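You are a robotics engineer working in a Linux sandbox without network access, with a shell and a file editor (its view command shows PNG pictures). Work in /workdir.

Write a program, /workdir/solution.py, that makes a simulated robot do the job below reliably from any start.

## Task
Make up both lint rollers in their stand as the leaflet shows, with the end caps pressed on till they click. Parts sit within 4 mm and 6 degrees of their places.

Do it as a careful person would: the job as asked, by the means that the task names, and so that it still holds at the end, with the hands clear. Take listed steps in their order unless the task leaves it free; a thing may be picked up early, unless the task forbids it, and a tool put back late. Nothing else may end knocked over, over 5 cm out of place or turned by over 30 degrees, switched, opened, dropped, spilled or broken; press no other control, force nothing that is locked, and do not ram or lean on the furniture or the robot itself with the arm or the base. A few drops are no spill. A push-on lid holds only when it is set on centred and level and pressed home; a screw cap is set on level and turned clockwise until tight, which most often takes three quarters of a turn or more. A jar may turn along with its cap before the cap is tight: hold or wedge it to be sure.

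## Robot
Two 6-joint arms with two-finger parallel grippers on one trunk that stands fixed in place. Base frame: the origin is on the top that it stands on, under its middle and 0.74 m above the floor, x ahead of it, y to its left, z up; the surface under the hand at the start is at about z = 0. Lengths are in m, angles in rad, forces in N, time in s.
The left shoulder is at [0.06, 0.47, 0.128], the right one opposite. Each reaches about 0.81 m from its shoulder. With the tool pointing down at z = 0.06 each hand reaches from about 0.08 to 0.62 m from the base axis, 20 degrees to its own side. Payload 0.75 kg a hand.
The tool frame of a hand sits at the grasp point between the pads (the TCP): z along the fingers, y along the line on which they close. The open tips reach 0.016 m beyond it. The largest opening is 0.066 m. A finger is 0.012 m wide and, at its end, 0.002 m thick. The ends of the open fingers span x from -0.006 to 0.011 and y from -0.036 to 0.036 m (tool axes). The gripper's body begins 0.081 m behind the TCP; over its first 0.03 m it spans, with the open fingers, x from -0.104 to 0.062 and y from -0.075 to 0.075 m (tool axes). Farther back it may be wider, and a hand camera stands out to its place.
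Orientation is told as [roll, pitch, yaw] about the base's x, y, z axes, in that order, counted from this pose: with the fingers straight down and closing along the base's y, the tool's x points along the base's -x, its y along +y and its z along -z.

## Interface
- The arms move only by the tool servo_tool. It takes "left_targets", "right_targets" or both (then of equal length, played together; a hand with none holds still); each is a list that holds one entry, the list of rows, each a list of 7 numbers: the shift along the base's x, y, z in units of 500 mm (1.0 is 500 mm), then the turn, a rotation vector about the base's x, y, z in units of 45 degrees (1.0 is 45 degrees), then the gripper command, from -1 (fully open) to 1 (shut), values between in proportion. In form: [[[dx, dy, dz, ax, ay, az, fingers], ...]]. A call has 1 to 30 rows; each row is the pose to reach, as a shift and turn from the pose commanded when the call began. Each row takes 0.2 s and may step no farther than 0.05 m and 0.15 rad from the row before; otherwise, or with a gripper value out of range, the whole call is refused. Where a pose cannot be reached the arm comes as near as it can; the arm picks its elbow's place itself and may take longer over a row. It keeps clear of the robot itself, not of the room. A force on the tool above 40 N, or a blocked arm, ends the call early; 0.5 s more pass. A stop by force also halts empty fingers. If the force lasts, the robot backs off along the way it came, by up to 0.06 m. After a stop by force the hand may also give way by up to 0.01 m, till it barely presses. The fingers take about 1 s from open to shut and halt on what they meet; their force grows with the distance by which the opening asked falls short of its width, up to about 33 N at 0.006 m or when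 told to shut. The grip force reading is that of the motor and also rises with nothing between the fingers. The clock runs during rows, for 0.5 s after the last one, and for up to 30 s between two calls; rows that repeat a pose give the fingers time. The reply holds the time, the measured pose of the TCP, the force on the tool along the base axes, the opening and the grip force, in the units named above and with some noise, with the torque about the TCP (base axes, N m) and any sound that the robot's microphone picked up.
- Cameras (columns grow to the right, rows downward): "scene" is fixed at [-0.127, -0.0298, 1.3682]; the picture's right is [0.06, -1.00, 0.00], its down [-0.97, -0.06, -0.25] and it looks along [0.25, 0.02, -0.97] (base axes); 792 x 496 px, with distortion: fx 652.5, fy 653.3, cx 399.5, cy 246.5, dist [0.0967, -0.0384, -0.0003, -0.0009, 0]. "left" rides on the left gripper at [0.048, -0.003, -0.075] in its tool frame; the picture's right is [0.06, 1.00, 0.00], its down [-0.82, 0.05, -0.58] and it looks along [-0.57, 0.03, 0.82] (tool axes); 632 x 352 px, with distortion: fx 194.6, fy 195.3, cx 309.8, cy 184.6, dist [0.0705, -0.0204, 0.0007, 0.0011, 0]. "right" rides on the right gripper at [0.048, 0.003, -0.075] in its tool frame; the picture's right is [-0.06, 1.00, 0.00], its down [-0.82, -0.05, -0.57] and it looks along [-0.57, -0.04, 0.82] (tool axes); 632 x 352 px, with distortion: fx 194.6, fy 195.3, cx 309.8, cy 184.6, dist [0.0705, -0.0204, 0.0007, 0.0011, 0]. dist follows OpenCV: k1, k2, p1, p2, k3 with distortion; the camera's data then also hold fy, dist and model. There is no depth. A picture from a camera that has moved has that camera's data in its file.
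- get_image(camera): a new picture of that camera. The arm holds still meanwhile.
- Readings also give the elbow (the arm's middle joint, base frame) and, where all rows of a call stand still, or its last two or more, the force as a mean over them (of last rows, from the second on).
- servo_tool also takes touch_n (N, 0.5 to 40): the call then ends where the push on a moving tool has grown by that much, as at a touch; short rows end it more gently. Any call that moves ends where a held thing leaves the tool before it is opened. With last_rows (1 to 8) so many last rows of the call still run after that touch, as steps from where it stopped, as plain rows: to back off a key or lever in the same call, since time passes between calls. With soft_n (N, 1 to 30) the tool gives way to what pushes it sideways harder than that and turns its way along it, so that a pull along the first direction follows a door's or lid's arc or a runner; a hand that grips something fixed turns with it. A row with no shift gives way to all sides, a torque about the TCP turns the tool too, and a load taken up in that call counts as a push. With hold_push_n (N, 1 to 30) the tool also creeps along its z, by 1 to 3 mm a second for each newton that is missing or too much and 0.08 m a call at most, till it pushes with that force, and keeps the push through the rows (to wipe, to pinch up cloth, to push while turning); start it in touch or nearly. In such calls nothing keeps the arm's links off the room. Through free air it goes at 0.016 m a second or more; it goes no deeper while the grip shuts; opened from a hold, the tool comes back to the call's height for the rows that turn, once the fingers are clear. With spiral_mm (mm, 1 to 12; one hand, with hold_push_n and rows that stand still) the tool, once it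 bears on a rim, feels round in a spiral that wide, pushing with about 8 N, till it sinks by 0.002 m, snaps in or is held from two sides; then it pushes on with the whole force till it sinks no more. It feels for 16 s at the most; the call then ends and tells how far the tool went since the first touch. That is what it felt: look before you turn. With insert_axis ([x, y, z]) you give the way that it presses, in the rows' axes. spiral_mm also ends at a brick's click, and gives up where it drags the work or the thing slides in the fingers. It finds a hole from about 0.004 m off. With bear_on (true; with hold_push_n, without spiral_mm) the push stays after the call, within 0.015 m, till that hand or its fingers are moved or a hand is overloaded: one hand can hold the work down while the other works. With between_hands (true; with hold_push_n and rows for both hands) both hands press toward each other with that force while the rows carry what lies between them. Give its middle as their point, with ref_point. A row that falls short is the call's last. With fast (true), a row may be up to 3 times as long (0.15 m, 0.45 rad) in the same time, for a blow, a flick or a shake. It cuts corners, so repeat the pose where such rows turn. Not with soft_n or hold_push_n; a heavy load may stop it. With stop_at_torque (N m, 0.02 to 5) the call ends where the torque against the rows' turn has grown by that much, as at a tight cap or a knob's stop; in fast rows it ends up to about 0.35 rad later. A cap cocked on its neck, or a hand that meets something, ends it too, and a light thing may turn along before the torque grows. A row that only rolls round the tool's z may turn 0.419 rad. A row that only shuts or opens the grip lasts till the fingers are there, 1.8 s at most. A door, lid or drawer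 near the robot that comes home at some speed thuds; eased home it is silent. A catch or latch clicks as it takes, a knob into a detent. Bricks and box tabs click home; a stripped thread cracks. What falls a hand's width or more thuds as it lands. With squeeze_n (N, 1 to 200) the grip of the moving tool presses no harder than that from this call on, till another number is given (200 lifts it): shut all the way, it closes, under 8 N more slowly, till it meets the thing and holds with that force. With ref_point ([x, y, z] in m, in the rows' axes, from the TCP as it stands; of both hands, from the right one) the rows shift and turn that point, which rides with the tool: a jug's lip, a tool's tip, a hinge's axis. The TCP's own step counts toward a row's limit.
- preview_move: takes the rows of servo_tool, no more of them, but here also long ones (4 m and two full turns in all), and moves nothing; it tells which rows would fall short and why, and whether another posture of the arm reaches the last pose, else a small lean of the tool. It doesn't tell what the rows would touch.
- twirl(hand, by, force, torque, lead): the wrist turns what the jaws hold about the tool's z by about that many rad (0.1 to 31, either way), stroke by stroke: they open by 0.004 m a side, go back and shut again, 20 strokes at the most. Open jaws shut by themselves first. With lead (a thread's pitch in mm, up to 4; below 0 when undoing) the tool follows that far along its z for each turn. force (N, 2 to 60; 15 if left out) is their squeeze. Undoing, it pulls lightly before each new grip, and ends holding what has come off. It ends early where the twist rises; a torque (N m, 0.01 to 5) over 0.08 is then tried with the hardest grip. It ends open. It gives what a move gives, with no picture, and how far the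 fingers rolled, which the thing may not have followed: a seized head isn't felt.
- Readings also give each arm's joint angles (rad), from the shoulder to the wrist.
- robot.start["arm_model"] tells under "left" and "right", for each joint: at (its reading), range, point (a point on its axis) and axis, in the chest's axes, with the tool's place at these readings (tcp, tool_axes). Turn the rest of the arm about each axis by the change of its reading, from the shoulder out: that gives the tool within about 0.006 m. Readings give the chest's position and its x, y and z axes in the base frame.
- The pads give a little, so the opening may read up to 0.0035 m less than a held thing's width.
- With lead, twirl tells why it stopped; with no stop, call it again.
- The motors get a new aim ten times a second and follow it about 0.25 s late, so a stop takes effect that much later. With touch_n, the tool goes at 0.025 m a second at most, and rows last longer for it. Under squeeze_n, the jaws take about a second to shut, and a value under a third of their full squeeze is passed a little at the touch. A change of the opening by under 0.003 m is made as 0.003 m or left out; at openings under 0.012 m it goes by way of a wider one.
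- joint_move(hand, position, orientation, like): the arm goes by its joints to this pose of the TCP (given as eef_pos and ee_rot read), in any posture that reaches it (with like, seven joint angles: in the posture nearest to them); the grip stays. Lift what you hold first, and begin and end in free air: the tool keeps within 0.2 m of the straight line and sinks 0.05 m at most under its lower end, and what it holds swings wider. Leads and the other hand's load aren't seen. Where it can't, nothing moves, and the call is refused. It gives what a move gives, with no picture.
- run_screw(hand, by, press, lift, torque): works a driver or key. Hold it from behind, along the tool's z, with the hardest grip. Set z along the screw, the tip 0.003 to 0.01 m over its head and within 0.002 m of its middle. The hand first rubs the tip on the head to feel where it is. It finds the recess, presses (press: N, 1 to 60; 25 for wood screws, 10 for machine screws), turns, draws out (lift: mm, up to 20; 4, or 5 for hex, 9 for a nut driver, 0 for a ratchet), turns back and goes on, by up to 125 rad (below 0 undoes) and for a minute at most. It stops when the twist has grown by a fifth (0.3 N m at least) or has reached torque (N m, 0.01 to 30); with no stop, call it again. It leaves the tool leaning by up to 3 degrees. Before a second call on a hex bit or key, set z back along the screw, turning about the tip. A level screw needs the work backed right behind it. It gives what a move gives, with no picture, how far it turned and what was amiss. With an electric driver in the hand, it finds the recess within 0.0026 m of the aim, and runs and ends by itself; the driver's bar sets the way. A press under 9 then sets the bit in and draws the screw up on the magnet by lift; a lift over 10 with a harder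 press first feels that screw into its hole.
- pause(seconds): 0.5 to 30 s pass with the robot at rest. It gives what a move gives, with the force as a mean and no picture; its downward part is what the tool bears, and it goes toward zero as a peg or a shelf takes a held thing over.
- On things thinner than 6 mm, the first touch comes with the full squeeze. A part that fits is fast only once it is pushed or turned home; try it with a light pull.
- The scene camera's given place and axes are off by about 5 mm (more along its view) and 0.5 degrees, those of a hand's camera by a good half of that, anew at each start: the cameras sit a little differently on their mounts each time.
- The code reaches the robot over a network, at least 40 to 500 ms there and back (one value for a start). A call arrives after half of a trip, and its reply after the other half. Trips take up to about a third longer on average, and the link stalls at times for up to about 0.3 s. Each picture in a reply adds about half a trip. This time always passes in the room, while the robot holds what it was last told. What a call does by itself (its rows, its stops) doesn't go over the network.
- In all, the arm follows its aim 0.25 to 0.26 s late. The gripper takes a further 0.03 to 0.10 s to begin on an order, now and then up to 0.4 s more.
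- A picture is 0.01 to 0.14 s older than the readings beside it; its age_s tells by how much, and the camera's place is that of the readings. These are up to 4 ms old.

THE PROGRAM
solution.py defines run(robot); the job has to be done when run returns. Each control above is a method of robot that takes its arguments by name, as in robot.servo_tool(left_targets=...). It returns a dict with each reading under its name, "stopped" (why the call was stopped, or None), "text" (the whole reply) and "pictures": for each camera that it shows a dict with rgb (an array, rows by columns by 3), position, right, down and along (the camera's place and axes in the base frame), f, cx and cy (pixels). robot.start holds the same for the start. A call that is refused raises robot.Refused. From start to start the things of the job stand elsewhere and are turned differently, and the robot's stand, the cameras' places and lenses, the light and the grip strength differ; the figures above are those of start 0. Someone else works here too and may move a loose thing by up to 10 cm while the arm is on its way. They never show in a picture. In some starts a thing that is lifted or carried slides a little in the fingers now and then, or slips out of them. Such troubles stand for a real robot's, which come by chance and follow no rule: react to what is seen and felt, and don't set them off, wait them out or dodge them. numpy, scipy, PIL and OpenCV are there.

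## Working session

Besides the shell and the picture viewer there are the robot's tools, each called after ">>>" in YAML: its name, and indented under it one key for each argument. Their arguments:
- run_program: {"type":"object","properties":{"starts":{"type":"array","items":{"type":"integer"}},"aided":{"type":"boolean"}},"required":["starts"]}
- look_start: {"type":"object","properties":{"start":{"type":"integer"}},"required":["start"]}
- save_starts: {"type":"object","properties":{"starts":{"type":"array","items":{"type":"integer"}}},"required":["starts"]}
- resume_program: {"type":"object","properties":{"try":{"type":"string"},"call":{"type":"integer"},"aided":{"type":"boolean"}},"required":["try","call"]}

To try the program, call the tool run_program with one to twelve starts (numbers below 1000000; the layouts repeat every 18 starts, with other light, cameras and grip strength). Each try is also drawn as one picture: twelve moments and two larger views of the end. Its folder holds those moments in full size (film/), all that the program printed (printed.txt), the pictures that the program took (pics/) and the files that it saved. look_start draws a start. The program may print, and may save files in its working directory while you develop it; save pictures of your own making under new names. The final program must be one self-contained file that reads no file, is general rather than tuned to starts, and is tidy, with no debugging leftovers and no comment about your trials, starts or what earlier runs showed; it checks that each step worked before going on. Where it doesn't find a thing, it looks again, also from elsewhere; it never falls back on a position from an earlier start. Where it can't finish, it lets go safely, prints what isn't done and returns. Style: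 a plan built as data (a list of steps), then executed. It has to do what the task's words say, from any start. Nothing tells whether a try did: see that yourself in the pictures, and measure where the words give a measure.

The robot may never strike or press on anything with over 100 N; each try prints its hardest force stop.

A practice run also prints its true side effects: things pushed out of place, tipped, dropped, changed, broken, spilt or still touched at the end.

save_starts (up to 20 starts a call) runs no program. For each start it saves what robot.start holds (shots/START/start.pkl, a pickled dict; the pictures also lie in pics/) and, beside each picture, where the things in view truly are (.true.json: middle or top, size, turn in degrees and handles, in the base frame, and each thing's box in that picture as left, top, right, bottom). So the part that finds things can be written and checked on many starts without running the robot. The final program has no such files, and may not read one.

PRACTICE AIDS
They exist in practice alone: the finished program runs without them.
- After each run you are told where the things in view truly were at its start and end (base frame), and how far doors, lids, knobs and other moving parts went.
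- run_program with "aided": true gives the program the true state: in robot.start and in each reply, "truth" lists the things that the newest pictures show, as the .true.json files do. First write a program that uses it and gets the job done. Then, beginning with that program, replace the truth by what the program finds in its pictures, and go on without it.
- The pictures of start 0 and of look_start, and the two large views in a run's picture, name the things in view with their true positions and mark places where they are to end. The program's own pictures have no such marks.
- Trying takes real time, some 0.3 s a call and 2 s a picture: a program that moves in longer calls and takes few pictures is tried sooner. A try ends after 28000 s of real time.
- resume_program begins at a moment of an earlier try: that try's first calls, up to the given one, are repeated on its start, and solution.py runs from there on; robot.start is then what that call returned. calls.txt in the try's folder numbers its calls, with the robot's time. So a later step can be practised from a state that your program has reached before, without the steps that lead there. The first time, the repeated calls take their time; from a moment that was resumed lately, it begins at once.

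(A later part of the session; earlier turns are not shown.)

```bash
cd /workdir && cat parts/30_fit.py parts/40_kinematics.py
```

```text
# ---------------------------------------------------------------------------------------------
# Fitting the shapes' edges to pictures
# ---------------------------------------------------------------------------------------------

STEP = 0.5          # px between the samples across an edge
EDGE_NOISE = 1.2    # px; neighbouring samples err together, so this is more than their scatter
REDDISH = 0.3       # the logarithm of red over green from which a colour is that of the felt or of a pink part


class Frame:
    """A pose, in the world or riding on another frame."""

    def __init__(self, T, parent=None):
        self.T, self.parent = T, parent

    @property
    def world(self):
        return self.parent.world @ self.T if self.parent else self.T

    def rides_on(self, other):
        return self is other or (self.parent is not None and self.parent.rides_on(other))

    def attach(self, parent):
        self.T, self.parent = (inv(parent.world) if parent else np.eye(4)) @ self.world, parent


class Thing(Frame):
    def __init__(self, name, T, parent=None, shape=None):
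        super().__init__(T, parent)
        self.name, self.shape = name, shape or SHAPES[name]

    def at(self, height):
        return apply(self.world, Z * height)

    @property
    def axis(self):
        return self.world[:3, 2]

    @property
    def middle(self):
        return self.at(self.shape.height / 2)

    def hides(self, eye, points):
        back = inv(self.world)
        return self.shape.hides(apply(back, eye), apply(back, points))

    def distance(self, points):
        return self.shape.distance(apply(inv(self.world), points))


def camera_pose(picture):
    axes = np.column_stack([picture["right"], picture["down"], picture["along"]])
    return pose(rot(turn_of(axes)), picture["position"])


class View(Frame):
    """A picture with its lens, its camera's pose and what of the robot stands in its way."""

    def __init__(self, picture):
        super().__init__(camera_pose(picture))
        self.rgb = cv2.GaussianBlur(picture["rgb"].astype(np.float32), (0, 0), 0.6)
        self.focal = np.array([picture["f"], picture.get("fy", picture["f"])])
        self.centre = np.array([picture["cx"], picture["cy"]])
        self.dist = np.array(picture.get("dist", np.zeros(5)), float)
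        self.size = np.array(self.rgb.shape[1::-1])
        self.free = np.ones(self.rgb.shape[:2], bool)
        self.robot_balls, self.reading, self.placed = None, None, False

    @property
    def eye(self):
        return self.world[:3, 3]

    def project(self, points):
        """Pixels of world points; those far outside the field of view land far outside the picture."""
        local = apply(inv(self.world), points)
        depth = np.maximum(local[..., 2], 1e-4)
        x, y = local[..., 0] / depth, local[..., 1] / depth
        k1, k2, p1, p2 = self.dist[:4]
        r2 = np.minimum(x * x + y * y, 1.1 * ((self.size / 2 / self.focal) ** 2).sum())
        gain = 1 + k1 * r2 + k2 * r2 * r2 + 2 * np.clip(p1 * y + p2 * x, -0.02, 0.02)
        return np.stack([x * gain + p2 * r2, y * gain + p1 * r2], -1) * self.focal + self.centre

    def rays(self, pixels):
        plane = ((np.asarray(pixels, float) - self.centre) / self.focal).reshape(-1, 1, 2)
        plane = cv2.undistortPoints(plane, np.eye(3), self.dist).reshape(-1, 2)
        return unit(np.column_stack([plane, np.ones(len(plane))]) @ self.world[:3, :3].T)

    def shows(self, points, things=()):
        """Which points lie in the picture, with neither the robot nor any of the things before them."""
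        pixels = self.project(points)
        seen = ((pixels > 3) & (pixels < self.size - 4)).all(-1)
        column, row = np.rint(pixels[seen]).astype(int).T
        seen[seen] = self.free[row, column]
        if self.robot_balls is not None:
            seen[seen] = ~behind_balls(self.eye, points[seen], *self.robot_balls)
        for thing in things:
            seen[seen] = ~thing.hides(self.eye, points[seen])
        return seen

    def narrowed(self, point, radius):
        """The same view, showing only what is near a point."""
        view, spot = copy(self), np.zeros(self.free.shape, np.uint8)
        cv2.circle(spot, self.project(point).astype(int).tolist(), int(radius * self.focal[0] / length(point - self.eye)), 1, -1)
        view.free = self.free & (spot > 0)
        return view

    def sample(self, pixels, image=None):
        pixels = pixels.astype(np.float32)
        image = self.rgb if image is None else image
        return cv2.remap(image, pixels[..., 0], pixels[..., 1], cv2.INTER_LINEAR, borderMode=cv2.BORDER_REPLICATE)


class Loose:
    """How far a fit may move a frame: spreads of shift and turn, in axes of its parent, about a pivot of its own."""

    def __init__(self, frame, shift, turn, pivot=np.zeros(3), axes=np.eye(3)):
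        self.frame, self.start, self.pivot = frame, frame.T, np.asarray(pivot, float)
        spread = np.concatenate([np.broadcast_to(shift, 3), np.broadcast_to(turn, 3)])
        self.basis = (np.kron(np.eye(2), axes) * spread)[:, spread > 0]

    def set(self, x):
        move = self.basis @ x
        self.frame.T = shifted(turned(self.start, move[3:], apply(self.start, self.pivot)), move[:3])

    def slopes(self, points, pull):
        """How pull . point changes with each parameter, for points that ride on the frame."""
        R = self.frame.parent.world[:3, :3] if self.frame.parent else np.eye(3)
        arm = points - apply(self.frame.world, self.pivot)
        return np.hstack([pull @ R, np.cross(arm, pull) @ R]) @ self.basis


def cue_fits(inner, outer):
    """For each cue, how well the colours on the two sides of an edge go with it (0 to 1)."""
    red, green, blue = np.moveaxis(np.log((inner + 12) / (outer + 12)), -1, 0)
    light, either = (red + green + blue) / 6, np.full_like(red, 0.04)
    pale = np.minimum(np.maximum(light, either), REDDISH - np.log((inner[..., 0] + 12) / (inner[..., 1] + 12)))
    tells = np.stack([either, pale, light, -light, red - green + 0.6 * np.maximum(light, 0),
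                      blue - red, blue - red, either, green - 0.6 * blue - 0.1])
    return 1 / (1 + np.exp(np.clip(0.5 - tells / 0.03, -20, 20)))


class Outline:
    """The edges of one thing that one view shows, and how the picture runs across them."""

    def __init__(self, view, thing, others):
        self.view, self.thing = view, thing
        T = thing.world
        rows = thing.shape.edges(apply(inv(T), view.eye), view.focal[0])
        rows = rows[view.shows(apply(T, rows[:, :3]), [thing, *(each for each in others if each.name != thing.name)])]
        self.local, self.cue = rows[:, :3], rows[:, 9].astype(int)
        self.points = apply(T, self.local)
        self.pixels = view.project(self.points)
        slope = (view.project(self.points[:, None] + 1e-5 * np.eye(3)) - self.pixels[:, None]) / 1e-5
        along, outward = (np.einsum("nk,nkj->nj", rows[:, k:k + 3] @ T[:3, :3].T, slope) for k in (3, 6))
        across = unit(along[:, ::-1] * [1, -1])
        self.across = across * np.where((across * outward).sum(1) < 0, -1, 1)[:, None]
        self.pull = np.einsum("nkj,nj->nk", slope, self.across)

    def slopes(self, loose):
        return np.hstack([each.slopes(self.points, self.pull)
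                          * (int(self.thing.rides_on(each.frame)) - int(self.view.rides_on(each.frame)))
                          for each in loose])

    def sides(self, view):
        """The logarithms of the colours just inside and just outside the edges, in a view from the same place."""
        beside = self.across[:, None] * [[2], [3], [4]]
        return np.log([view.sample(self.pixels[:, None] + by).mean(1) + 12 for by in (-beside, beside)])

    def scan(self, reach):
        """Offsets across the edges; there the steepness of the picture, and how like each edge it is (0 to 1)."""
        offsets = np.arange(-reach - 2, reach + 2 + STEP / 2, STEP)
        pixels = self.pixels[:, None] + self.across[:, None] * offsets[:, None]
        aside = (self.across[:, ::-1] * [1.2, -1.2])[:, None]
        colour = sum(self.view.sample(pixels + k * aside) for k in (-1, 0, 1)) / 3
        steep = length(colour[:, 5:-3] - colour[:, 3:-5]) / np.sqrt(3)
        right_way = cue_fits(colour[:, :-8], colour[:, 8:])[self.cue, np.arange(len(self.cue))]
        contrast = steep / (colour[:, 4:-4].mean(-1) + 40)
        likeness = contrast ** 2 / (contrast ** 2 + 0.02 ** 2) * (0.25 + 0.75 * right_way)
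        return offsets[4:-4], steep, likeness

    def match(self, reach):
        """For each sample, how far off the best edge within reach lies and how good it is."""
        offsets, steep, likeness = self.scan(np.ceil(reach) + 1)
        before, here, after = steep[:, :-2], steep[:, 1:-1], steep[:, 2:]
        peaks = ((here >= before) & (here > after)) * likeness[:, 1:-1]
        best = (peaks * np.sqrt(here) * np.exp(-(offsets[1:-1] / reach) ** 2)).argmax(1)
        before, here, after, good = (a[np.arange(len(best)), best] for a in (before, here, after, peaks))
        between = np.clip((after - before) / np.maximum(4 * here - 2 * before - 2 * after, 1e-6), -0.5, 0.5)
        return offsets[1:-1][best] + STEP * between, good


class Fit:
    """Moves the loose frames till the things' edges lie on the edges in the views. Where they err together,
    coupling is the root of their joint covariance."""

    def __init__(self, views, things, loose, others=(), coupling=None):
        self.views, self.things, self.loose, self.others = views, things, loose, [*things, *others]
        for each in loose:
            each.start = each.frame.T
        self.cuts = np.cumsum([each.basis.shape[1] for each in loose])
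        self.x = np.zeros(self.cuts[-1])
        self.covariance = np.eye(len(self.x))
        self.coupling = self.covariance if coupling is None else coupling

    def set(self, x):
        self.x = x
        for each, part in zip(self.loose, np.split(self.coupling @ x, self.cuts[:-1])):
            each.set(part)

    def slopes(self, outlines):
        return np.vstack([outline.slopes(self.loose) for outline in outlines]) @ self.coupling

    def outlines(self):
        found = (Outline(view, thing, self.others) for view in self.views for thing in self.things)
        return [outline for outline in found if len(outline.local)]

    def search(self, rounds=(1.0, 0.3)):
        """Tries many poses at once, each round in a narrower share of the allowed spread."""
        for share in rounds:
            outlines = self.outlines()
            if not outlines:
                break
            slopes = self.slopes(outlines)
            reach = int(np.clip(3 * share * np.percentile(length(slopes), 80), 4, 45))
            likeness = []
            for outline in outlines:
                _, steep, like = outline.scan(reach)
                likeness.append(like * (steep / (ndimage.maximum_filter1d(steep, 7) + 1e-6)) ** 4)
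            chosen = random.permutation(len(slopes))[:400]
            effect, ways = np.linalg.eigh(slopes.T @ slopes / len(slopes))
            ways = ways[:, effect >= min((0.3 / share) ** 2, effect[-1])]
            step = self.anneal(np.float32(slopes[chosen] @ ways / STEP), np.vstack(likeness)[chosen], self.x @ ways, share)
            self.set(self.x + ways @ step)
        return self

    @staticmethod
    def anneal(slopes, likeness, x, share):
        middle, last = likeness.shape[1] // 2, likeness.shape[1] - 1
        rows = np.arange(len(slopes)) * likeness.shape[1]
        elite, scatter = np.zeros((1, len(x))), share * np.eye(len(x))
        for width in np.geomspace(max(middle / 8, 1.5), 1.0, 7):
            table = ndimage.gaussian_filter1d(ndimage.maximum_filter1d(likeness, 2 * int(width) + 1), width)
            table[:, [0, last]] = table.mean()
            tries = elite[random.integers(len(elite), size=900)] + random.normal(size=(900, len(x))) @ scatter.T
            tries[:len(elite)] = elite
            places = np.clip(tries.astype(np.float32) @ slopes.T + (middle + 0.5), 0, last).astype(np.int32)
            score = table.ravel()[places + rows].mean(1) - 0.006 * ((x + tries) ** 2).sum(1)
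            elite = tries[np.argsort(-score)[:40]]
            scatter = 0.6 * np.linalg.cholesky(np.atleast_2d(np.cov(elite.T)) + 1e-6 * np.eye(len(x)))
        return elite[0]

    def refine(self, reaches=(3.0, 2.0, 1.5)):
        """Robust least squares on the nearest edges."""
        for reach in reaches:
            outlines = self.outlines()
            if not outlines:
                break
            wanted, good = np.hstack([outline.match(reach) for outline in outlines])
            slopes = self.slopes(outlines)
            step = np.zeros(len(self.x))
            for scale in np.geomspace(reach, max(reach / 4, 0.45), 6):
                weight = good / (1 + ((wanted - slopes @ step) / scale) ** 2) ** 2 / EDGE_NOISE ** 2
                self.covariance = np.linalg.inv(slopes.T * weight @ slopes + np.eye(len(step)))
                step = self.covariance @ (slopes.T * weight @ wanted - self.x)
            self.set(self.x + step)
        return self

    def best_of(self, count):
        """Searches and refines several times over, and keeps what the views bear out best."""
        results = []
        for rounds in range(2, count + 2):
            self.set(0 * self.x)
            self.search(np.geomspace(1, 0.3, rounds)).refine()
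            results.append((sum(support(self.views, thing, self.others)[0] for thing in self.things),
                            self.x, self.covariance))
        _, x, self.covariance = max(results, key=first)
        self.set(x)
        return self


def support(views, thing, others=()):
    """The share of a thing's expected edges that the views bear out, and how many samples that rests on."""
    outlines = [Outline(view, thing, others) for view in views]
    matches = [outline.match(1.5) for outline in outlines if len(outline.local)]
    if not matches:
        return 0.0, 0
    offset, good = np.hstack(matches)
    return float(np.mean(good * np.exp(-(offset / 1.2) ** 2))), len(good)


def best_fit(views, thing, others, spreads, pivot, starts=None):
    """Fits a thing from each start with each spread (of shift and turn), and keeps what the views bear out best."""
    results = []
    for start, (shift, turn) in product(starts or [thing.T], spreads):
        thing.T = start
        Fit(views, [thing], [Loose(thing, shift, turn, pivot)], others).search().refine()
        results.append((support(views, thing, others)[0], thing.T))
    _, thing.T = max(results, key=first)
# ---------------------------------------------------------------------------------------------
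# The arm's build. Joint angles may be stacked along any leading axes.
# ---------------------------------------------------------------------------------------------

SIDES = {"left": 1.0, "right": -1.0}
SHOULDER = np.array([0.06, 0.47, 0.128])
UPPER_ARM, FOREARM, HAND = np.array([0.05955, 0.0, 0.3]), 0.3, 0.1997
CHAIN = [(pose(), 2), (pose(), 1), (shifted(spun(1, -90 * DEG), UPPER_ARM), 1), (pose(p=X * FOREARM), 0),
         (pose(), 1), (pose(), 0)]
TOOL = shifted(spun(1, 90 * DEG), X * HAND)
HAND_CAMERA = np.array([0.0475, -0.0028, -0.0753])
FINGERS_DOWN = np.diag([-1.0, 1.0, -1.0])
LOWEST = np.array([-3.054, -1.815, 0.035, -3.054, -1.833, -3.054])
HIGHEST = np.array([3.054, 1.222, 3.107, 3.054, 2.199, 3.054])
WIDEST, FINGERTIP = 0.066, 0.016
SWEEP = np.array([0.5, 0.5, 0.45, 0.2, 0.25, 0.13])     # about how far the hand sweeps for a radian of each joint
MASSES = [(1, UPPER_ARM / 2, 0.8), (2, X * 0.15, 0.85), (5, np.array([0.08, 0.0, 0.01]), 0.75)]

# Balls (x, y, z, radius) that enclose each link; those of a finger are counted from its inner face.
UPPER_ARM_BALLS = MM * np.array([(0, 0, 160, 42), (0, 0, 220, 42), (0, 0, 285, 42), (60, 0, 300, 72)])
FOREARM_BALLS = MM * np.array([(75, 0, 0, 50), (130, 0, 0, 45), (185, 0, 0, 45), (240, 0, 0, 45), (295, 0, 0, 47)])
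GRIPPER_BALLS = MM * np.array([(0, 0, -160, 44), (0, 0, -122, 44), (-82, 0, -113, 37), (-50, 0, -122, 30),
                               (53, 0, -84, 30), (32, 0, -105, 22),
                               *((x, y, -92, 21) for x in (-9, 9) for y in (-58, -35, -12, 12, 35, 58))])
FINGER_BALLS = MM * np.array([(side * x, y, z, radius) for side in (-1, 1) for x, y, z, radius in (
    (3, 1.5, 13.5, 2.5), (4, 3, 6, 3), (5, 5, -1, 4.5), (7, 7.5, -10, 5.5), (9, 10, -20, 7), (12, 13, -31, 8.5),
    (15, 16, -43, 11), (9, 22, -62, 15), (8, 24, -76, 16))])


def links(base, joints):
    """The frames of the six links, then the tool's."""
    frames = []
    for k, (offset, axis) in enumerate(CHAIN):
        base = base @ offset @ spun(axis, joints[..., k])
        frames.append(base)
    return [*frames, base @ TOOL]


def joints_for(base, tool, bend, margin=0.15):
    """The angles that put the tool at a pose, the wrist bent down (1) or up (-1); NaN where it is out of reach."""
    wrist = inv(base) @ tool @ inv(TOOL)
    x, y, z = np.moveaxis(wrist[..., :3, 3], -1, 0)
    upper, skew = length(UPPER_ARM), np.arctan2(UPPER_ARM[0], UPPER_ARM[2])
    cosine = (x * x + y * y + z * z - upper ** 2 - FOREARM ** 2) / (2 * upper * FOREARM)
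    elbow = np.arccos(np.clip(cosine, -1, 1))
    waist = np.arctan2(y, x)
    lean = np.arctan2(np.hypot(x, y), z) - np.arctan2(FOREARM * np.sin(elbow), upper + FOREARM * np.cos(elbow))
    M = spun(1, 90 * DEG - lean - elbow) @ spun(2, -waist) @ wrist
    joints = np.stack(np.broadcast_arrays(
        waist, lean - skew, elbow + skew, np.arctan2(bend * M[..., 1, 0], -bend * M[..., 2, 0]),
        bend * np.arccos(np.clip(M[..., 0, 0], -1, 1)), np.arctan2(bend * M[..., 0, 1], bend * M[..., 0, 2])), -1)
    within = (elbow > 0.1 + 2 * margin) & ((joints > LOWEST + margin) & (joints < HIGHEST - margin)).all(-1)
    return np.where(within[..., None], joints, np.nan)


def leverage(frames, point):
    """For each joint, a row: how a point that rides on the tool shifts, and how it turns."""
    axes = np.array([frame[:3, axis] for frame, (_, axis) in zip(frames, CHAIN)])
    return np.hstack([np.cross(axes, point - np.array(frames)[:6, :3, 3]), axes])


def load(joints):
    """The torque that the arm's own weight puts on each joint."""
    frames = links(pose(), joints)
    return sum(-9.81 * mass * leverage(frames, apply(frames[link], centre))[:, 2] * (np.arange(6) <= link)
               for link, centre, mass in MASSES)


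def body_balls(frames, opening):
    """Centres and radii of the balls of a whole arm, from the shoulder out."""
    finger = FINGER_BALLS + [0, opening / 2, 0, 0]
    groups = [(1, UPPER_ARM_BALLS), (2, FOREARM_BALLS), (6, GRIPPER_BALLS), (6, finger), (6, finger * [1, -1, 1, 1])]
    return (np.concatenate([apply_each(frames[link], balls[:, :3]) for link, balls in groups], -2),
            np.concatenate([balls[:, 3] for _, balls in groups]))
```

```bash
cd /workdir && cat parts/50_arm.py parts/60_planning.py
```

```text
# ---------------------------------------------------------------------------------------------
# One arm: where it truly is, and how to bring its soft joints to a pose
# ---------------------------------------------------------------------------------------------

SAG = np.array([0.0, 3.7, 1.9, 13.0, 10.0, 0.0]) / 1000             # rad per N m of its own weight
FRICTION = np.array([3.2, 16.5, 7.0, 4.2, 5.5, 2.5]) / 1000         # rad that a moving joint trails its command
STIFFNESS = np.array([120.0, 150.0, 300.0, 120.0, 75.0, 75.0])      # N m per rad

# What lies between the readings and the truth: joint offsets, joint flex, the base's pose, the camera's mount.
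OFFSETS, FLEX, BASE, MOUNT = (slice(k, k + 6) for k in (0, 6, 12, 18))
ERROR_SPREAD = np.array([0.025] * 6 + [0.0, 0.005, 0.005, 0.02, 0.02, 0.02]
                        + [0.012, 0.012, 0.003, 0.007, 0.007, 0.007] + [0.003] * 3 + [0.007] * 3)
UNEXPLAINED = np.diag([0.8 * MM] * 3 + [0.15 * DEG] * 3) ** 2


def nudged(T, move):
    return pose(rot(move[..., 3:]) @ T[:3, :3], T[:3, 3] + move[..., :3])


class Arm:
    def __init__(self, robot, side):
        self.robot, self.side, self.held, self.sounds, self.setbacks = robot, side, None, [], 0
        self.shoulder = pose(p=SHOULDER * [1, SIDES[side], 1])
        self.signs = np.array([-SIDES[side], 1, 1, -SIDES[side], 1, -SIDES[side]])
        self.error, self.doubt = np.zeros(24), np.diag(ERROR_SPREAD ** 2)
        self.lead = np.array([-FRICTION, FRICTION])
        self.hand, self.grip = Frame(pose()), WIDEST
        self.take(robot.start)
        self.aim = None
        tool, camera = self.told_tool(self.reading), camera_pose(robot.start["pictures"][side])
        self.told_mount = pose((inv(tool) @ camera)[:3, :3], HAND_CAMERA * [1, SIDES[side], 1])
        self.told_offset = difference(camera, tool @ self.told_mount)[:3]

    # Where the arm is

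    @property
    def base(self):
        return nudged(self.shoulder, self.error[BASE])

    @property
    def mount(self):
        return nudged(self.told_mount, self.error[MOUNT])

    @property
    def joints(self):
        return self.reading + self.deflection(self.reading, self.error)

    @staticmethod
    def deflection(reading, error):
        return error[..., OFFSETS] + error[..., FLEX] * load(reading)

    def reading_for(self, joints):
        return joints - self.deflection(joints - self.deflection(joints, self.error), self.error)

    def told_tool(self, reading):
        return links(self.shoulder, reading)[-1]

    def tool(self, joints):
        return links(self.base, joints)[-1]

    def balls(self):
        return body_balls(links(self.base, self.joints), self.opening)

    def reach(self, tools):
        """The joint angles for tool poses near the present one."""
        joints = joints_for(self.base, tools, np.sign(self.joints[4]), margin=0.0)
        if np.isnan(joints).any():
            raise Trouble(f"the {self.side} hand cannot reach on from here")
        return joints

    def take(self, reply):
        """Takes in the readings of a reply."""
        self.opening = reply[f"{self.side}_opening"]
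        self.reading = np.delete(reply[f"{self.side}_joint angles"], 2) * self.signs
        R = Rotation.from_euler("xyz", reply[f"{self.side}_ee_rot"]).as_matrix() @ FINGERS_DOWN
        self.read_as(pose(R, reply[f"{self.side}_eef_pos"]))
        self.sounds += [line for line in reply["text"].splitlines() if line.startswith("heard")]
        if reply["stopped"]:
            self.aim = None
            raise Trouble(f"the {self.side} arm stopped: {reply['stopped']}")
        if self.held and self.opening < 0.01:
            raise Trouble(f"the {self.release().name} slipped from the fingers")

    def hold(self, part):
        self.held = part
        part.attach(self.hand)

    def release(self):
        part, self.held = self.held, None
        part.attach(None)
        return part

    def read_as(self, tool):
        """Brings the joint readings in line with the finer reading of the tool's pose."""
        frames, weight = links(self.shoulder, self.reading), np.array([4, 4, 4, 1, 1, 1])
        slopes = leverage(frames, tool[:3, 3]) * weight
        miss = difference(tool, frames[-1]) * weight
        self.reading = self.reading + np.linalg.solve(slopes @ slopes.T + 0.005 * np.eye(6), slopes @ miss)
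        self.hand.T = self.tool(self.joints)

    def camera_model(self, reading):
        """Where the camera should be by what is known of the errors, and how that depends on them."""
        errors = self.error + 1e-6 * np.eye(25, 24, -1)
        tools = links(nudged(self.shoulder, errors[:, BASE]), reading + self.deflection(reading, errors))[-1]
        cameras = tools @ nudged(self.told_mount, errors[:, MOUNT])
        return cameras[0], difference(cameras[1:], cameras[0]).T / 1e-6

    def find_fingers(self, picture):
        """Learns from the fingers' edges how the camera sits on the hand."""
        view = View(picture)
        view.T = self.told_mount
        fingers = Thing("fingers", pose(), shape=Fingers(self.opening))
        loose = Loose(view, 2.5 * MM, 0.3 * DEG)
        fit = Fit([view], [fingers], [loose]).best_of(2)
        if support([view], fingers)[0] > 0.5:
            self.error[MOUNT], self.doubt[MOUNT, MOUNT] = loose.basis @ fit.x, loose.basis @ fit.covariance @ loose.basis

    def view_of(self, picture):
        """A picture of the hand's camera, placed by the readings and with the fingers masked."""
        self.read_as(shifted(camera_pose(picture), -self.told_offset) @ inv(self.told_mount))
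        view, fingers = View(picture), Fingers(self.opening)
        view.T, view.reading = self.hand.T @ self.mount, self.reading
        mask = np.zeros(view.free.shape, np.uint8)
        for side in (1, -1):
            corners = view.project(apply(self.hand.T, fingers.place(fingers.corners, side)))
            cv2.fillConvexPoly(mask, cv2.convexHull(corners.astype(np.int32)), 1)
        view.free = cv2.dilate(mask, np.ones((9, 9))) == 0
        return view

    def learn_from(self, views, landmarks, others):
        """Places fresh views by the landmarks in them, and learns the arm's errors from that (a Kalman update)."""
        expected, slopes = zip(*(self.camera_model(view.reading) for view in views))
        slopes = np.vstack(slopes)
        for view, T in zip(views, expected):
            view.T = T
        coupling = np.linalg.cholesky(slopes @ self.doubt @ slopes.T + np.kron(np.eye(len(views)), UNEXPLAINED))
        fit = Fit(views, landmarks, [Loose(view, 1, 1) for view in views], others, coupling).best_of(len(views))
        shares, counts = np.transpose([support(views, each, others) for each in landmarks])
        if counts[shares > 0.45].sum() < max(15, 0.4 * counts.sum()):
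            fit.set(0 * fit.x)
            return False
        gain = self.doubt @ slopes.T @ inv(coupling).T
        self.error = self.error + gain @ fit.x
        self.doubt = self.doubt - gain @ (np.eye(len(fit.x)) - fit.covariance) @ gain.T
        for view in views:
            view.placed = True
            if view.reading is self.reading:
                self.hand.T = view.T @ inv(self.mount)
        return True

    # Moving

    def aim_for(self, reading, way):
        """The command that ends at a reading, each joint coming from below (1), above (-1) or resting (0)."""
        return reading - SAG * load(reading) + (self.lead[0] * (1 - way) + self.lead[1] * (1 + way)) / 2

    def send(self, aim):
        tool = self.told_tool(aim)
        angles = Rotation.from_matrix(tool[:3, :3] @ FINGERS_DOWN).as_euler("xyz")
        try:
            reply = self.robot.joint_move(hand=self.side, position=tool[:3, 3].tolist(), orientation=angles.tolist(),
                                          like=np.insert(aim * self.signs, 2, 0).tolist())
        except self.robot.Refused as refusal:
            raise Trouble(f"a move of the {self.side} arm was refused: {refusal}")
        self.aim = aim
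        self.take(reply)

    def move(self, joints):
        """One move by the joints through free air; what it falls short by tells how much they trail."""
        goal = self.reading_for(joints)
        way = np.sign(goal - self.reading) * (np.abs(goal - self.reading) * SWEEP > 0.35 * MM)
        self.send(self.aim_for(goal, way))
        short = np.clip(goal - self.reading, -0.006, 0.006) * np.array([0.6, 0.6, 0.5, 0.3, 0.3, 0.2])
        usual = np.array([-FRICTION, FRICTION])
        self.lead = np.clip(self.lead + short * [way < 0, way > 0], usual - 0.012, usual + 0.012)

    def follow(self, path):
        for joints in path:
            start = self.joints
            for share in np.linspace(0, 1, int(np.abs(joints - start).max() / 0.6) + 2)[1:]:
                self.move(start + share * (joints - start))

    def wait(self):
        self.take(self.robot.pause(seconds=2))

    def relax(self):
        """Takes the strain off the joints, so that they do not creep on."""
        self.send(self.aim_for(self.reading, 0))

    def goal_for(self, tools):
        """Joint angles that move the hand, as last seen or read, to these poses."""
        return self.reach(tools @ inv(self.hand.T) @ self.tool(self.joints))

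    def settle(self, tool, tolerance, point=np.zeros(3)):
        """Moves till a point of the tool lies within tolerance of where the pose puts it; height counts half."""
        def miss():
            return length((apply(self.hand.T, point) - apply(self.tool(goal), point)) * [1, 1, 0.5])

        goal = self.goal_for(tool)
        for tries_left in range(5, -1, -1):
            self.move(goal)
            if miss() < tolerance or not tries_left:
                self.relax()
                if miss() < 1.3 * tolerance:
                    break

    def play(self, aims, **options):
        """Sends joint commands as servo rows."""
        if self.aim is None:
            self.relax()
        for done in range(0, len(aims), 30):
            batch = np.array(aims[done:done + 30])
            moves = difference(self.told_tool(batch), self.told_tool(self.aim)) / np.repeat([0.5, 45 * DEG], 3)
            rows = np.column_stack([moves, np.full(len(batch), 1 - 2 * self.grip / WIDEST)])
            reply = self.robot.servo_tool(**{f"{self.side}_targets": [rows.tolist()]}, **options)
            self.aim = batch[-1]
            self.take(reply)

    def glide(self, tool, step):
        """A straight move at one step a row, for the way to and from the work."""
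        if self.aim is None:
            self.relax()
        move = difference(tool, self.hand.T)
        count = int(max(length(move[:3]) / step, length(move[3:]) / 0.06)) + 1
        readings = np.array([self.reading, *map(self.reading_for, self.goal_for(between(self.hand.T, tool, count)))])
        ways = np.clip(np.diff(readings, axis=0) * count / 0.001, -1, 1)
        aims = [self.aim_for(reading, way) for reading, way in zip(readings, [ways[0], *ways])]
        rest = self.aim_for(readings[-1], 0)
        self.play([*self.ramp(self.aim, aims[0]), *aims[1:], aims[-1], aims[-1], *self.ramp(aims[-1], rest)])

    @staticmethod
    def ramp(start, end):
        return np.linspace(start, end, int(np.abs(end - start).max() / 0.012) + 2)[1:]

    def push(self, force, point):
        """Bears on what the tool touches with a force that acts at a point, then eases off again."""
        torque = leverage(links(self.base, self.joints), point)[:, :3] @ force
        strained = self.aim_for(self.reading, np.tanh(torque / 0.5)) + torque / STIFFNESS
        rest = self.aim_for(self.reading, 0)
        self.play([*self.ramp(rest, strained), strained, strained, strained, *self.ramp(strained, rest)[::-2][::-1]])

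    def set_grip(self, opening, squeeze=200):
        if opening != self.grip:
            if self.aim is None:
                self.relax()
            self.grip = opening
            self.play([self.aim] * 2, squeeze_n=squeeze)
# ---------------------------------------------------------------------------------------------
# Planning: where to grip, where to watch from, and how to get there
# ---------------------------------------------------------------------------------------------

STANDOFF = 0.055    # how far back along the fingers a grip is approached from, and left
LIFT = 0.045
HOVER = 0.020
SLACK = 0.003       # how much of the planned room a grip may lose by coming out a little differently
SPINS = spun(2, np.arange(0, 360, 15) * DEG)


def parked(arm):
    return np.array([-0.3 * SIDES[arm.side], -0.3, 1.8, 0.0, 1.2, 0.0])


def as_obstacle(arm, joints):
    return Thing("arm", pose(), shape=Balls(*body_balls(links(arm.base, joints), arm.opening)))


def gap(balls, things):
    """How near each set of balls comes to any of the things."""
    centres, radii = balls
    return np.concatenate([np.minimum.reduce([(thing.distance(batch) - radii).min(-1) for thing in things])
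                           for batch in np.array_split(centres, centres.size // 60000 + 1)])


def backed(tools, by):
    return tools @ pose(p=-Z * by)


def route(arm, goal, obstacles, margin=0.025):
    """Joint angles to pass through, so that the arm and what it holds keep clear of the obstacles."""
    def clearance(joints):
        frames = links(arm.base, joints)
        centres, radii = body_balls(frames, arm.opening)
        if arm.held:
            carried = arm.held.shape.balls()
            centres = np.hstack([centres, apply_each(frames[-1] @ arm.held.T, carried[:, :3])])
            radii = np.append(radii, carried[:, 3])
        upper, hand = len(UPPER_ARM_BALLS), len(UPPER_ARM_BALLS) + len(FOREARM_BALLS)
        own = length(centres[:, :upper, None] - centres[:, None, hand:]) - radii[:upper, None] - radii[hand:]
        return np.minimum(gap((centres, radii), obstacles), own.min((1, 2)))

    def roomy(joints):
        from_ends = cdist(joints * SWEEP, ends * SWEEP)
        return clearance(joints) >= np.minimum((at_ends - 2 * MM + 0.08 * from_ends).min(1), margin)

    def passable(a, b):
        return roomy(np.linspace(a, b, int(length((b - a) * SWEEP) / 0.008) + 2)).all()

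    ends = np.array([arm.joints, goal])
    at_ends = np.minimum(clearance(ends), 0.6 * margin)
    if passable(*ends):
        return [goal]
    share = np.clip(random.uniform(-0.4, 1.4, (500, 1)), 0, 1)
    vias = ends[0] + share * (goal - ends[0]) + random.normal(size=(500, 6)) * random.uniform(0.05, 0.6, (500, 1))
    vias = np.clip(vias, LOWEST + 0.15, HIGHEST - 0.15)
    vias = vias[(np.abs(vias[:, 4]) > 0.15) & (vias[:, 2] > 0.5)]
    nodes = np.vstack([ends, vias[roomy(vias)][:150]])
    costs, tried = cdist(nodes * SWEEP, nodes * SWEEP) ** 1.2 + 0.04, set()
    for _ in range(600):
        totals, towards = dijkstra(costs, indices=1, return_predecessors=True)
        if np.isinf(totals[0]):
            break
        path = [0]
        while path[-1] != 1:
            a, b = path[-1], towards[path[-1]]
            if (a, b) not in tried and not passable(nodes[a], nodes[b]):
                costs[a, b] = costs[b, a] = 0
                break
            tried.add((a, b))
            path.append(b)
        else:
            return nodes[path[1:]]
    if margin > 0.015:
        return route(arm, goal, obstacles, margin / 2)
    raise Trouble(f"no clear way for the {arm.side} arm")


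def rate(arm, ways, opening, obstacles, close_by=(), slack=0):
    """Joint angles and costs for candidate ways of the tool (..., poses along the way, 4, 4), with either bend of
    the wrist as a new first axis. Obstacles are given room where there is any; things close by are just not touched.
    After setbacks the costs are shuffled a little, so that the same way is not chosen again and again."""
    joints = np.stack([joints_for(arm.base, ways, bend) for bend in (1, -1)])
    costs = np.full(joints.shape[:-2], np.inf)
    usable = np.ptp(joints, axis=-2).max(-1) < 1.1
    if usable.any():
        balls = body_balls(links(arm.base, joints[usable]), opening)
        room = gap(balls, obstacles).min(-1)
        fits = (room > 3 * MM - slack) & (gap(balls, close_by).min(-1) > MM - slack if close_by else True)
        elbow, wrist = joints[usable][..., 2], np.abs(joints[usable][..., 3:])
        cost = (8 * np.maximum(1 - room / 0.02, 0) ** 2 + 6 * np.maximum(1 - wrist[..., 1].min(-1) / 0.6, 0) ** 2
                + 0.15 * (wrist[..., ::2] ** 2).sum(-1).max(-1) + 12 * np.maximum(1.25 - elbow.min(-1), 0) ** 2)
        costs[usable] = np.where(fits, cost + random.uniform(0, arm.setbacks, cost.shape), np.inf)
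    return joints, costs


# Where a part may be gripped, best first: height on it and depth beyond the TCP (mm) and, under a flange, the steepest
# slope of the fingers that clears it (degrees). Then their best slope, and the squeeze (N).
Place = namedtuple("Place", "height depth steepest", defaults=[90])
Grips = namedtuple("Grips", "places slope squeeze")
GRIPS = {
    "pink handle": Grips([(57, 7, 25), (108, 3), (130, 3)], 25, 30),
    "white handle": Grips([(75, 4, 25), (66, 7, 35)], 25, 30),
    "short roll": Grips([(36, 3), (52, 3)], 40, 6),
    "long roll": Grips([(52, 3), (70, 3), (88, 3)], 40, 4.5),
    "spool": Grips([(52, 3), (70, 3), (90, 3)], 40, 25),
    "pink cap": Grips([(10, 11), (12, 10), (13, 8)], 55, 30),
    "white cap": Grips([(10, 11), (12, 10), (13, 8)], 55, 30),
    "cover": Grips([(60, 3), (85, 3), (115, 3)], 35, 8),
}
SLOPES = (5, 15, 25, 35, 45, 55, 70, 88)
REVERSIBLE = ("short roll", "long roll", "spool")

Transfer = namedtuple("Transfer", "cost arm reverse grip joints")


def grip_poses(name):
    """Tool poses in the part's frame, with the hand's camera toward the part's foot, and their costs."""
    grips, poses, costs = GRIPS[name], [], []
    for (rank, place), slope in product(enumerate(Place(*place) for place in grips.places), SLOPES):
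        if slope <= place.steepest:
            poses.append(backed(shifted(spun(1, (90 + slope) * DEG), Z * place.height * MM), place.depth * MM))
            costs.append(0.6 * rank + ((slope - grips.slope) / 20) ** 2)
    return np.array(poses), np.array(costs)


def opening_for(part):
    return min(2 * part.shape.radius_at(GRIPS[part.name].places[0][0] * MM) + 0.022, WIDEST)


def reversal(part):
    return shifted(spun(0, np.pi), Z * part.shape.height)


def ways_down(tools, travel):
    """The ways that come down to these poses from over travel above them, and then draw back."""
    rises = np.linspace(travel + HOVER, 0, 4)
    return np.stack([*(shifted(tools, Z * rise) for rise in rises), backed(tools, STANDOFF)], -3)


def cheapest(joints, costs, lack):
    if np.isinf(costs.min()):
        raise Trouble(lack)
    return joints[np.unravel_index(costs.argmin(), costs.shape)]


def plan_transfer(arm, part, seat, travel, obstacles, ground, beneath):
    """The best way for an arm to take a part, such that it can bring it down by travel into the pose seat."""
    grips, grip_costs = grip_poses(part.name)
    grips, opening = SPINS @ grips[:, None], opening_for(part)
    give_joints, give_costs = rate(arm, ways_down(seat @ grips, travel), opening, obstacles, [*ground, *beneath])
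    best = Transfer(np.inf, *[None] * 4)
    for reverse in (False, True) if part.name in REVERSIBLE and part.axis[2] < 0.7 else (False,):
        tools = (part.world @ reversal(part) if reverse else part.world) @ grips
        ways = [*(backed(tools, by) for by in np.linspace(STANDOFF, 0, 4)), shifted(tools, Z * LIFT)]
        take_joints, take_costs = rate(arm, np.stack(ways, -3), opening, [*obstacles, *beneath], [*ground, part])
        change = take_joints[:, None, :, :, None, -1] - give_joints[None, :, :, None, :, 0]
        costs = (take_costs[:, None, :, :, None] + give_costs[None, :, :, None, :] + grip_costs[:, None, None]
                 + np.nan_to_num(length(change * SWEEP)))
        bend, _, kind, spin, _ = np.unravel_index(costs.argmin(), costs.shape)
        if costs.min() < best.cost:
            best = Transfer(costs.min(), arm, reverse, grips[kind, spin], take_joints[bend, kind, spin, 0])
    return best


def plan_give(arm, seat, travel, obstacles, close_by):
    """Joint angles along the best way to bring what the arm holds down by travel into the pose seat."""
    ways = ways_down(seat @ SPINS @ inv(arm.held.T), travel)
    joints, costs = rate(arm, ways, opening_for(arm.held), obstacles, close_by, SLACK)
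    costs += np.nan_to_num(length((joints[..., 0, :] - arm.joints) * SWEEP))
    return cheapest(joints, costs, f"there is no room to put the {arm.held.name} down as it is held")


def viewpoints(arm, point, distance, slope, sides, obstacles):
    """Joint angles from which the hand's camera sees a point between the open fingers, and their costs: it is to look
    from about the distance and the slope (degrees) given, and from one of the sides (level directions)."""
    distances, slopes, headings = np.array(list(product(
        distance * np.array([0.85, 1, 1.2, 1.5, 2]), slope + np.array([-15, 0, 15, 30]), range(0, 360, 15)))).T
    turns = spun(2, headings * DEG) @ spun(1, (125 + slopes) * DEG)
    cameras = turns @ arm.mount
    eyes = point - cameras[:, :3, 2] * distances[:, None]
    joints, costs = rate(arm, shifted(turns, eyes - cameras[:, :3, 3])[:, None], WIDEST, obstacles)
    sight = point + unit(eyes - point)[:, None] * np.linspace(0.05, distances, 12).T[:, :, None]
    costs += 4 * np.abs(np.log(distances / distance)) + ((slopes - slope) / 20) ** 2
    costs += 6 * np.clip(1 - gap((sight, 0.0), obstacles) / 0.015, 0, 1)
    facing = (unit(flat(eyes - point)) @ unit(flat(sides)).T).max(1)
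    return joints[..., 0, :], costs + 4 * (1 - facing * np.abs(facing))
```

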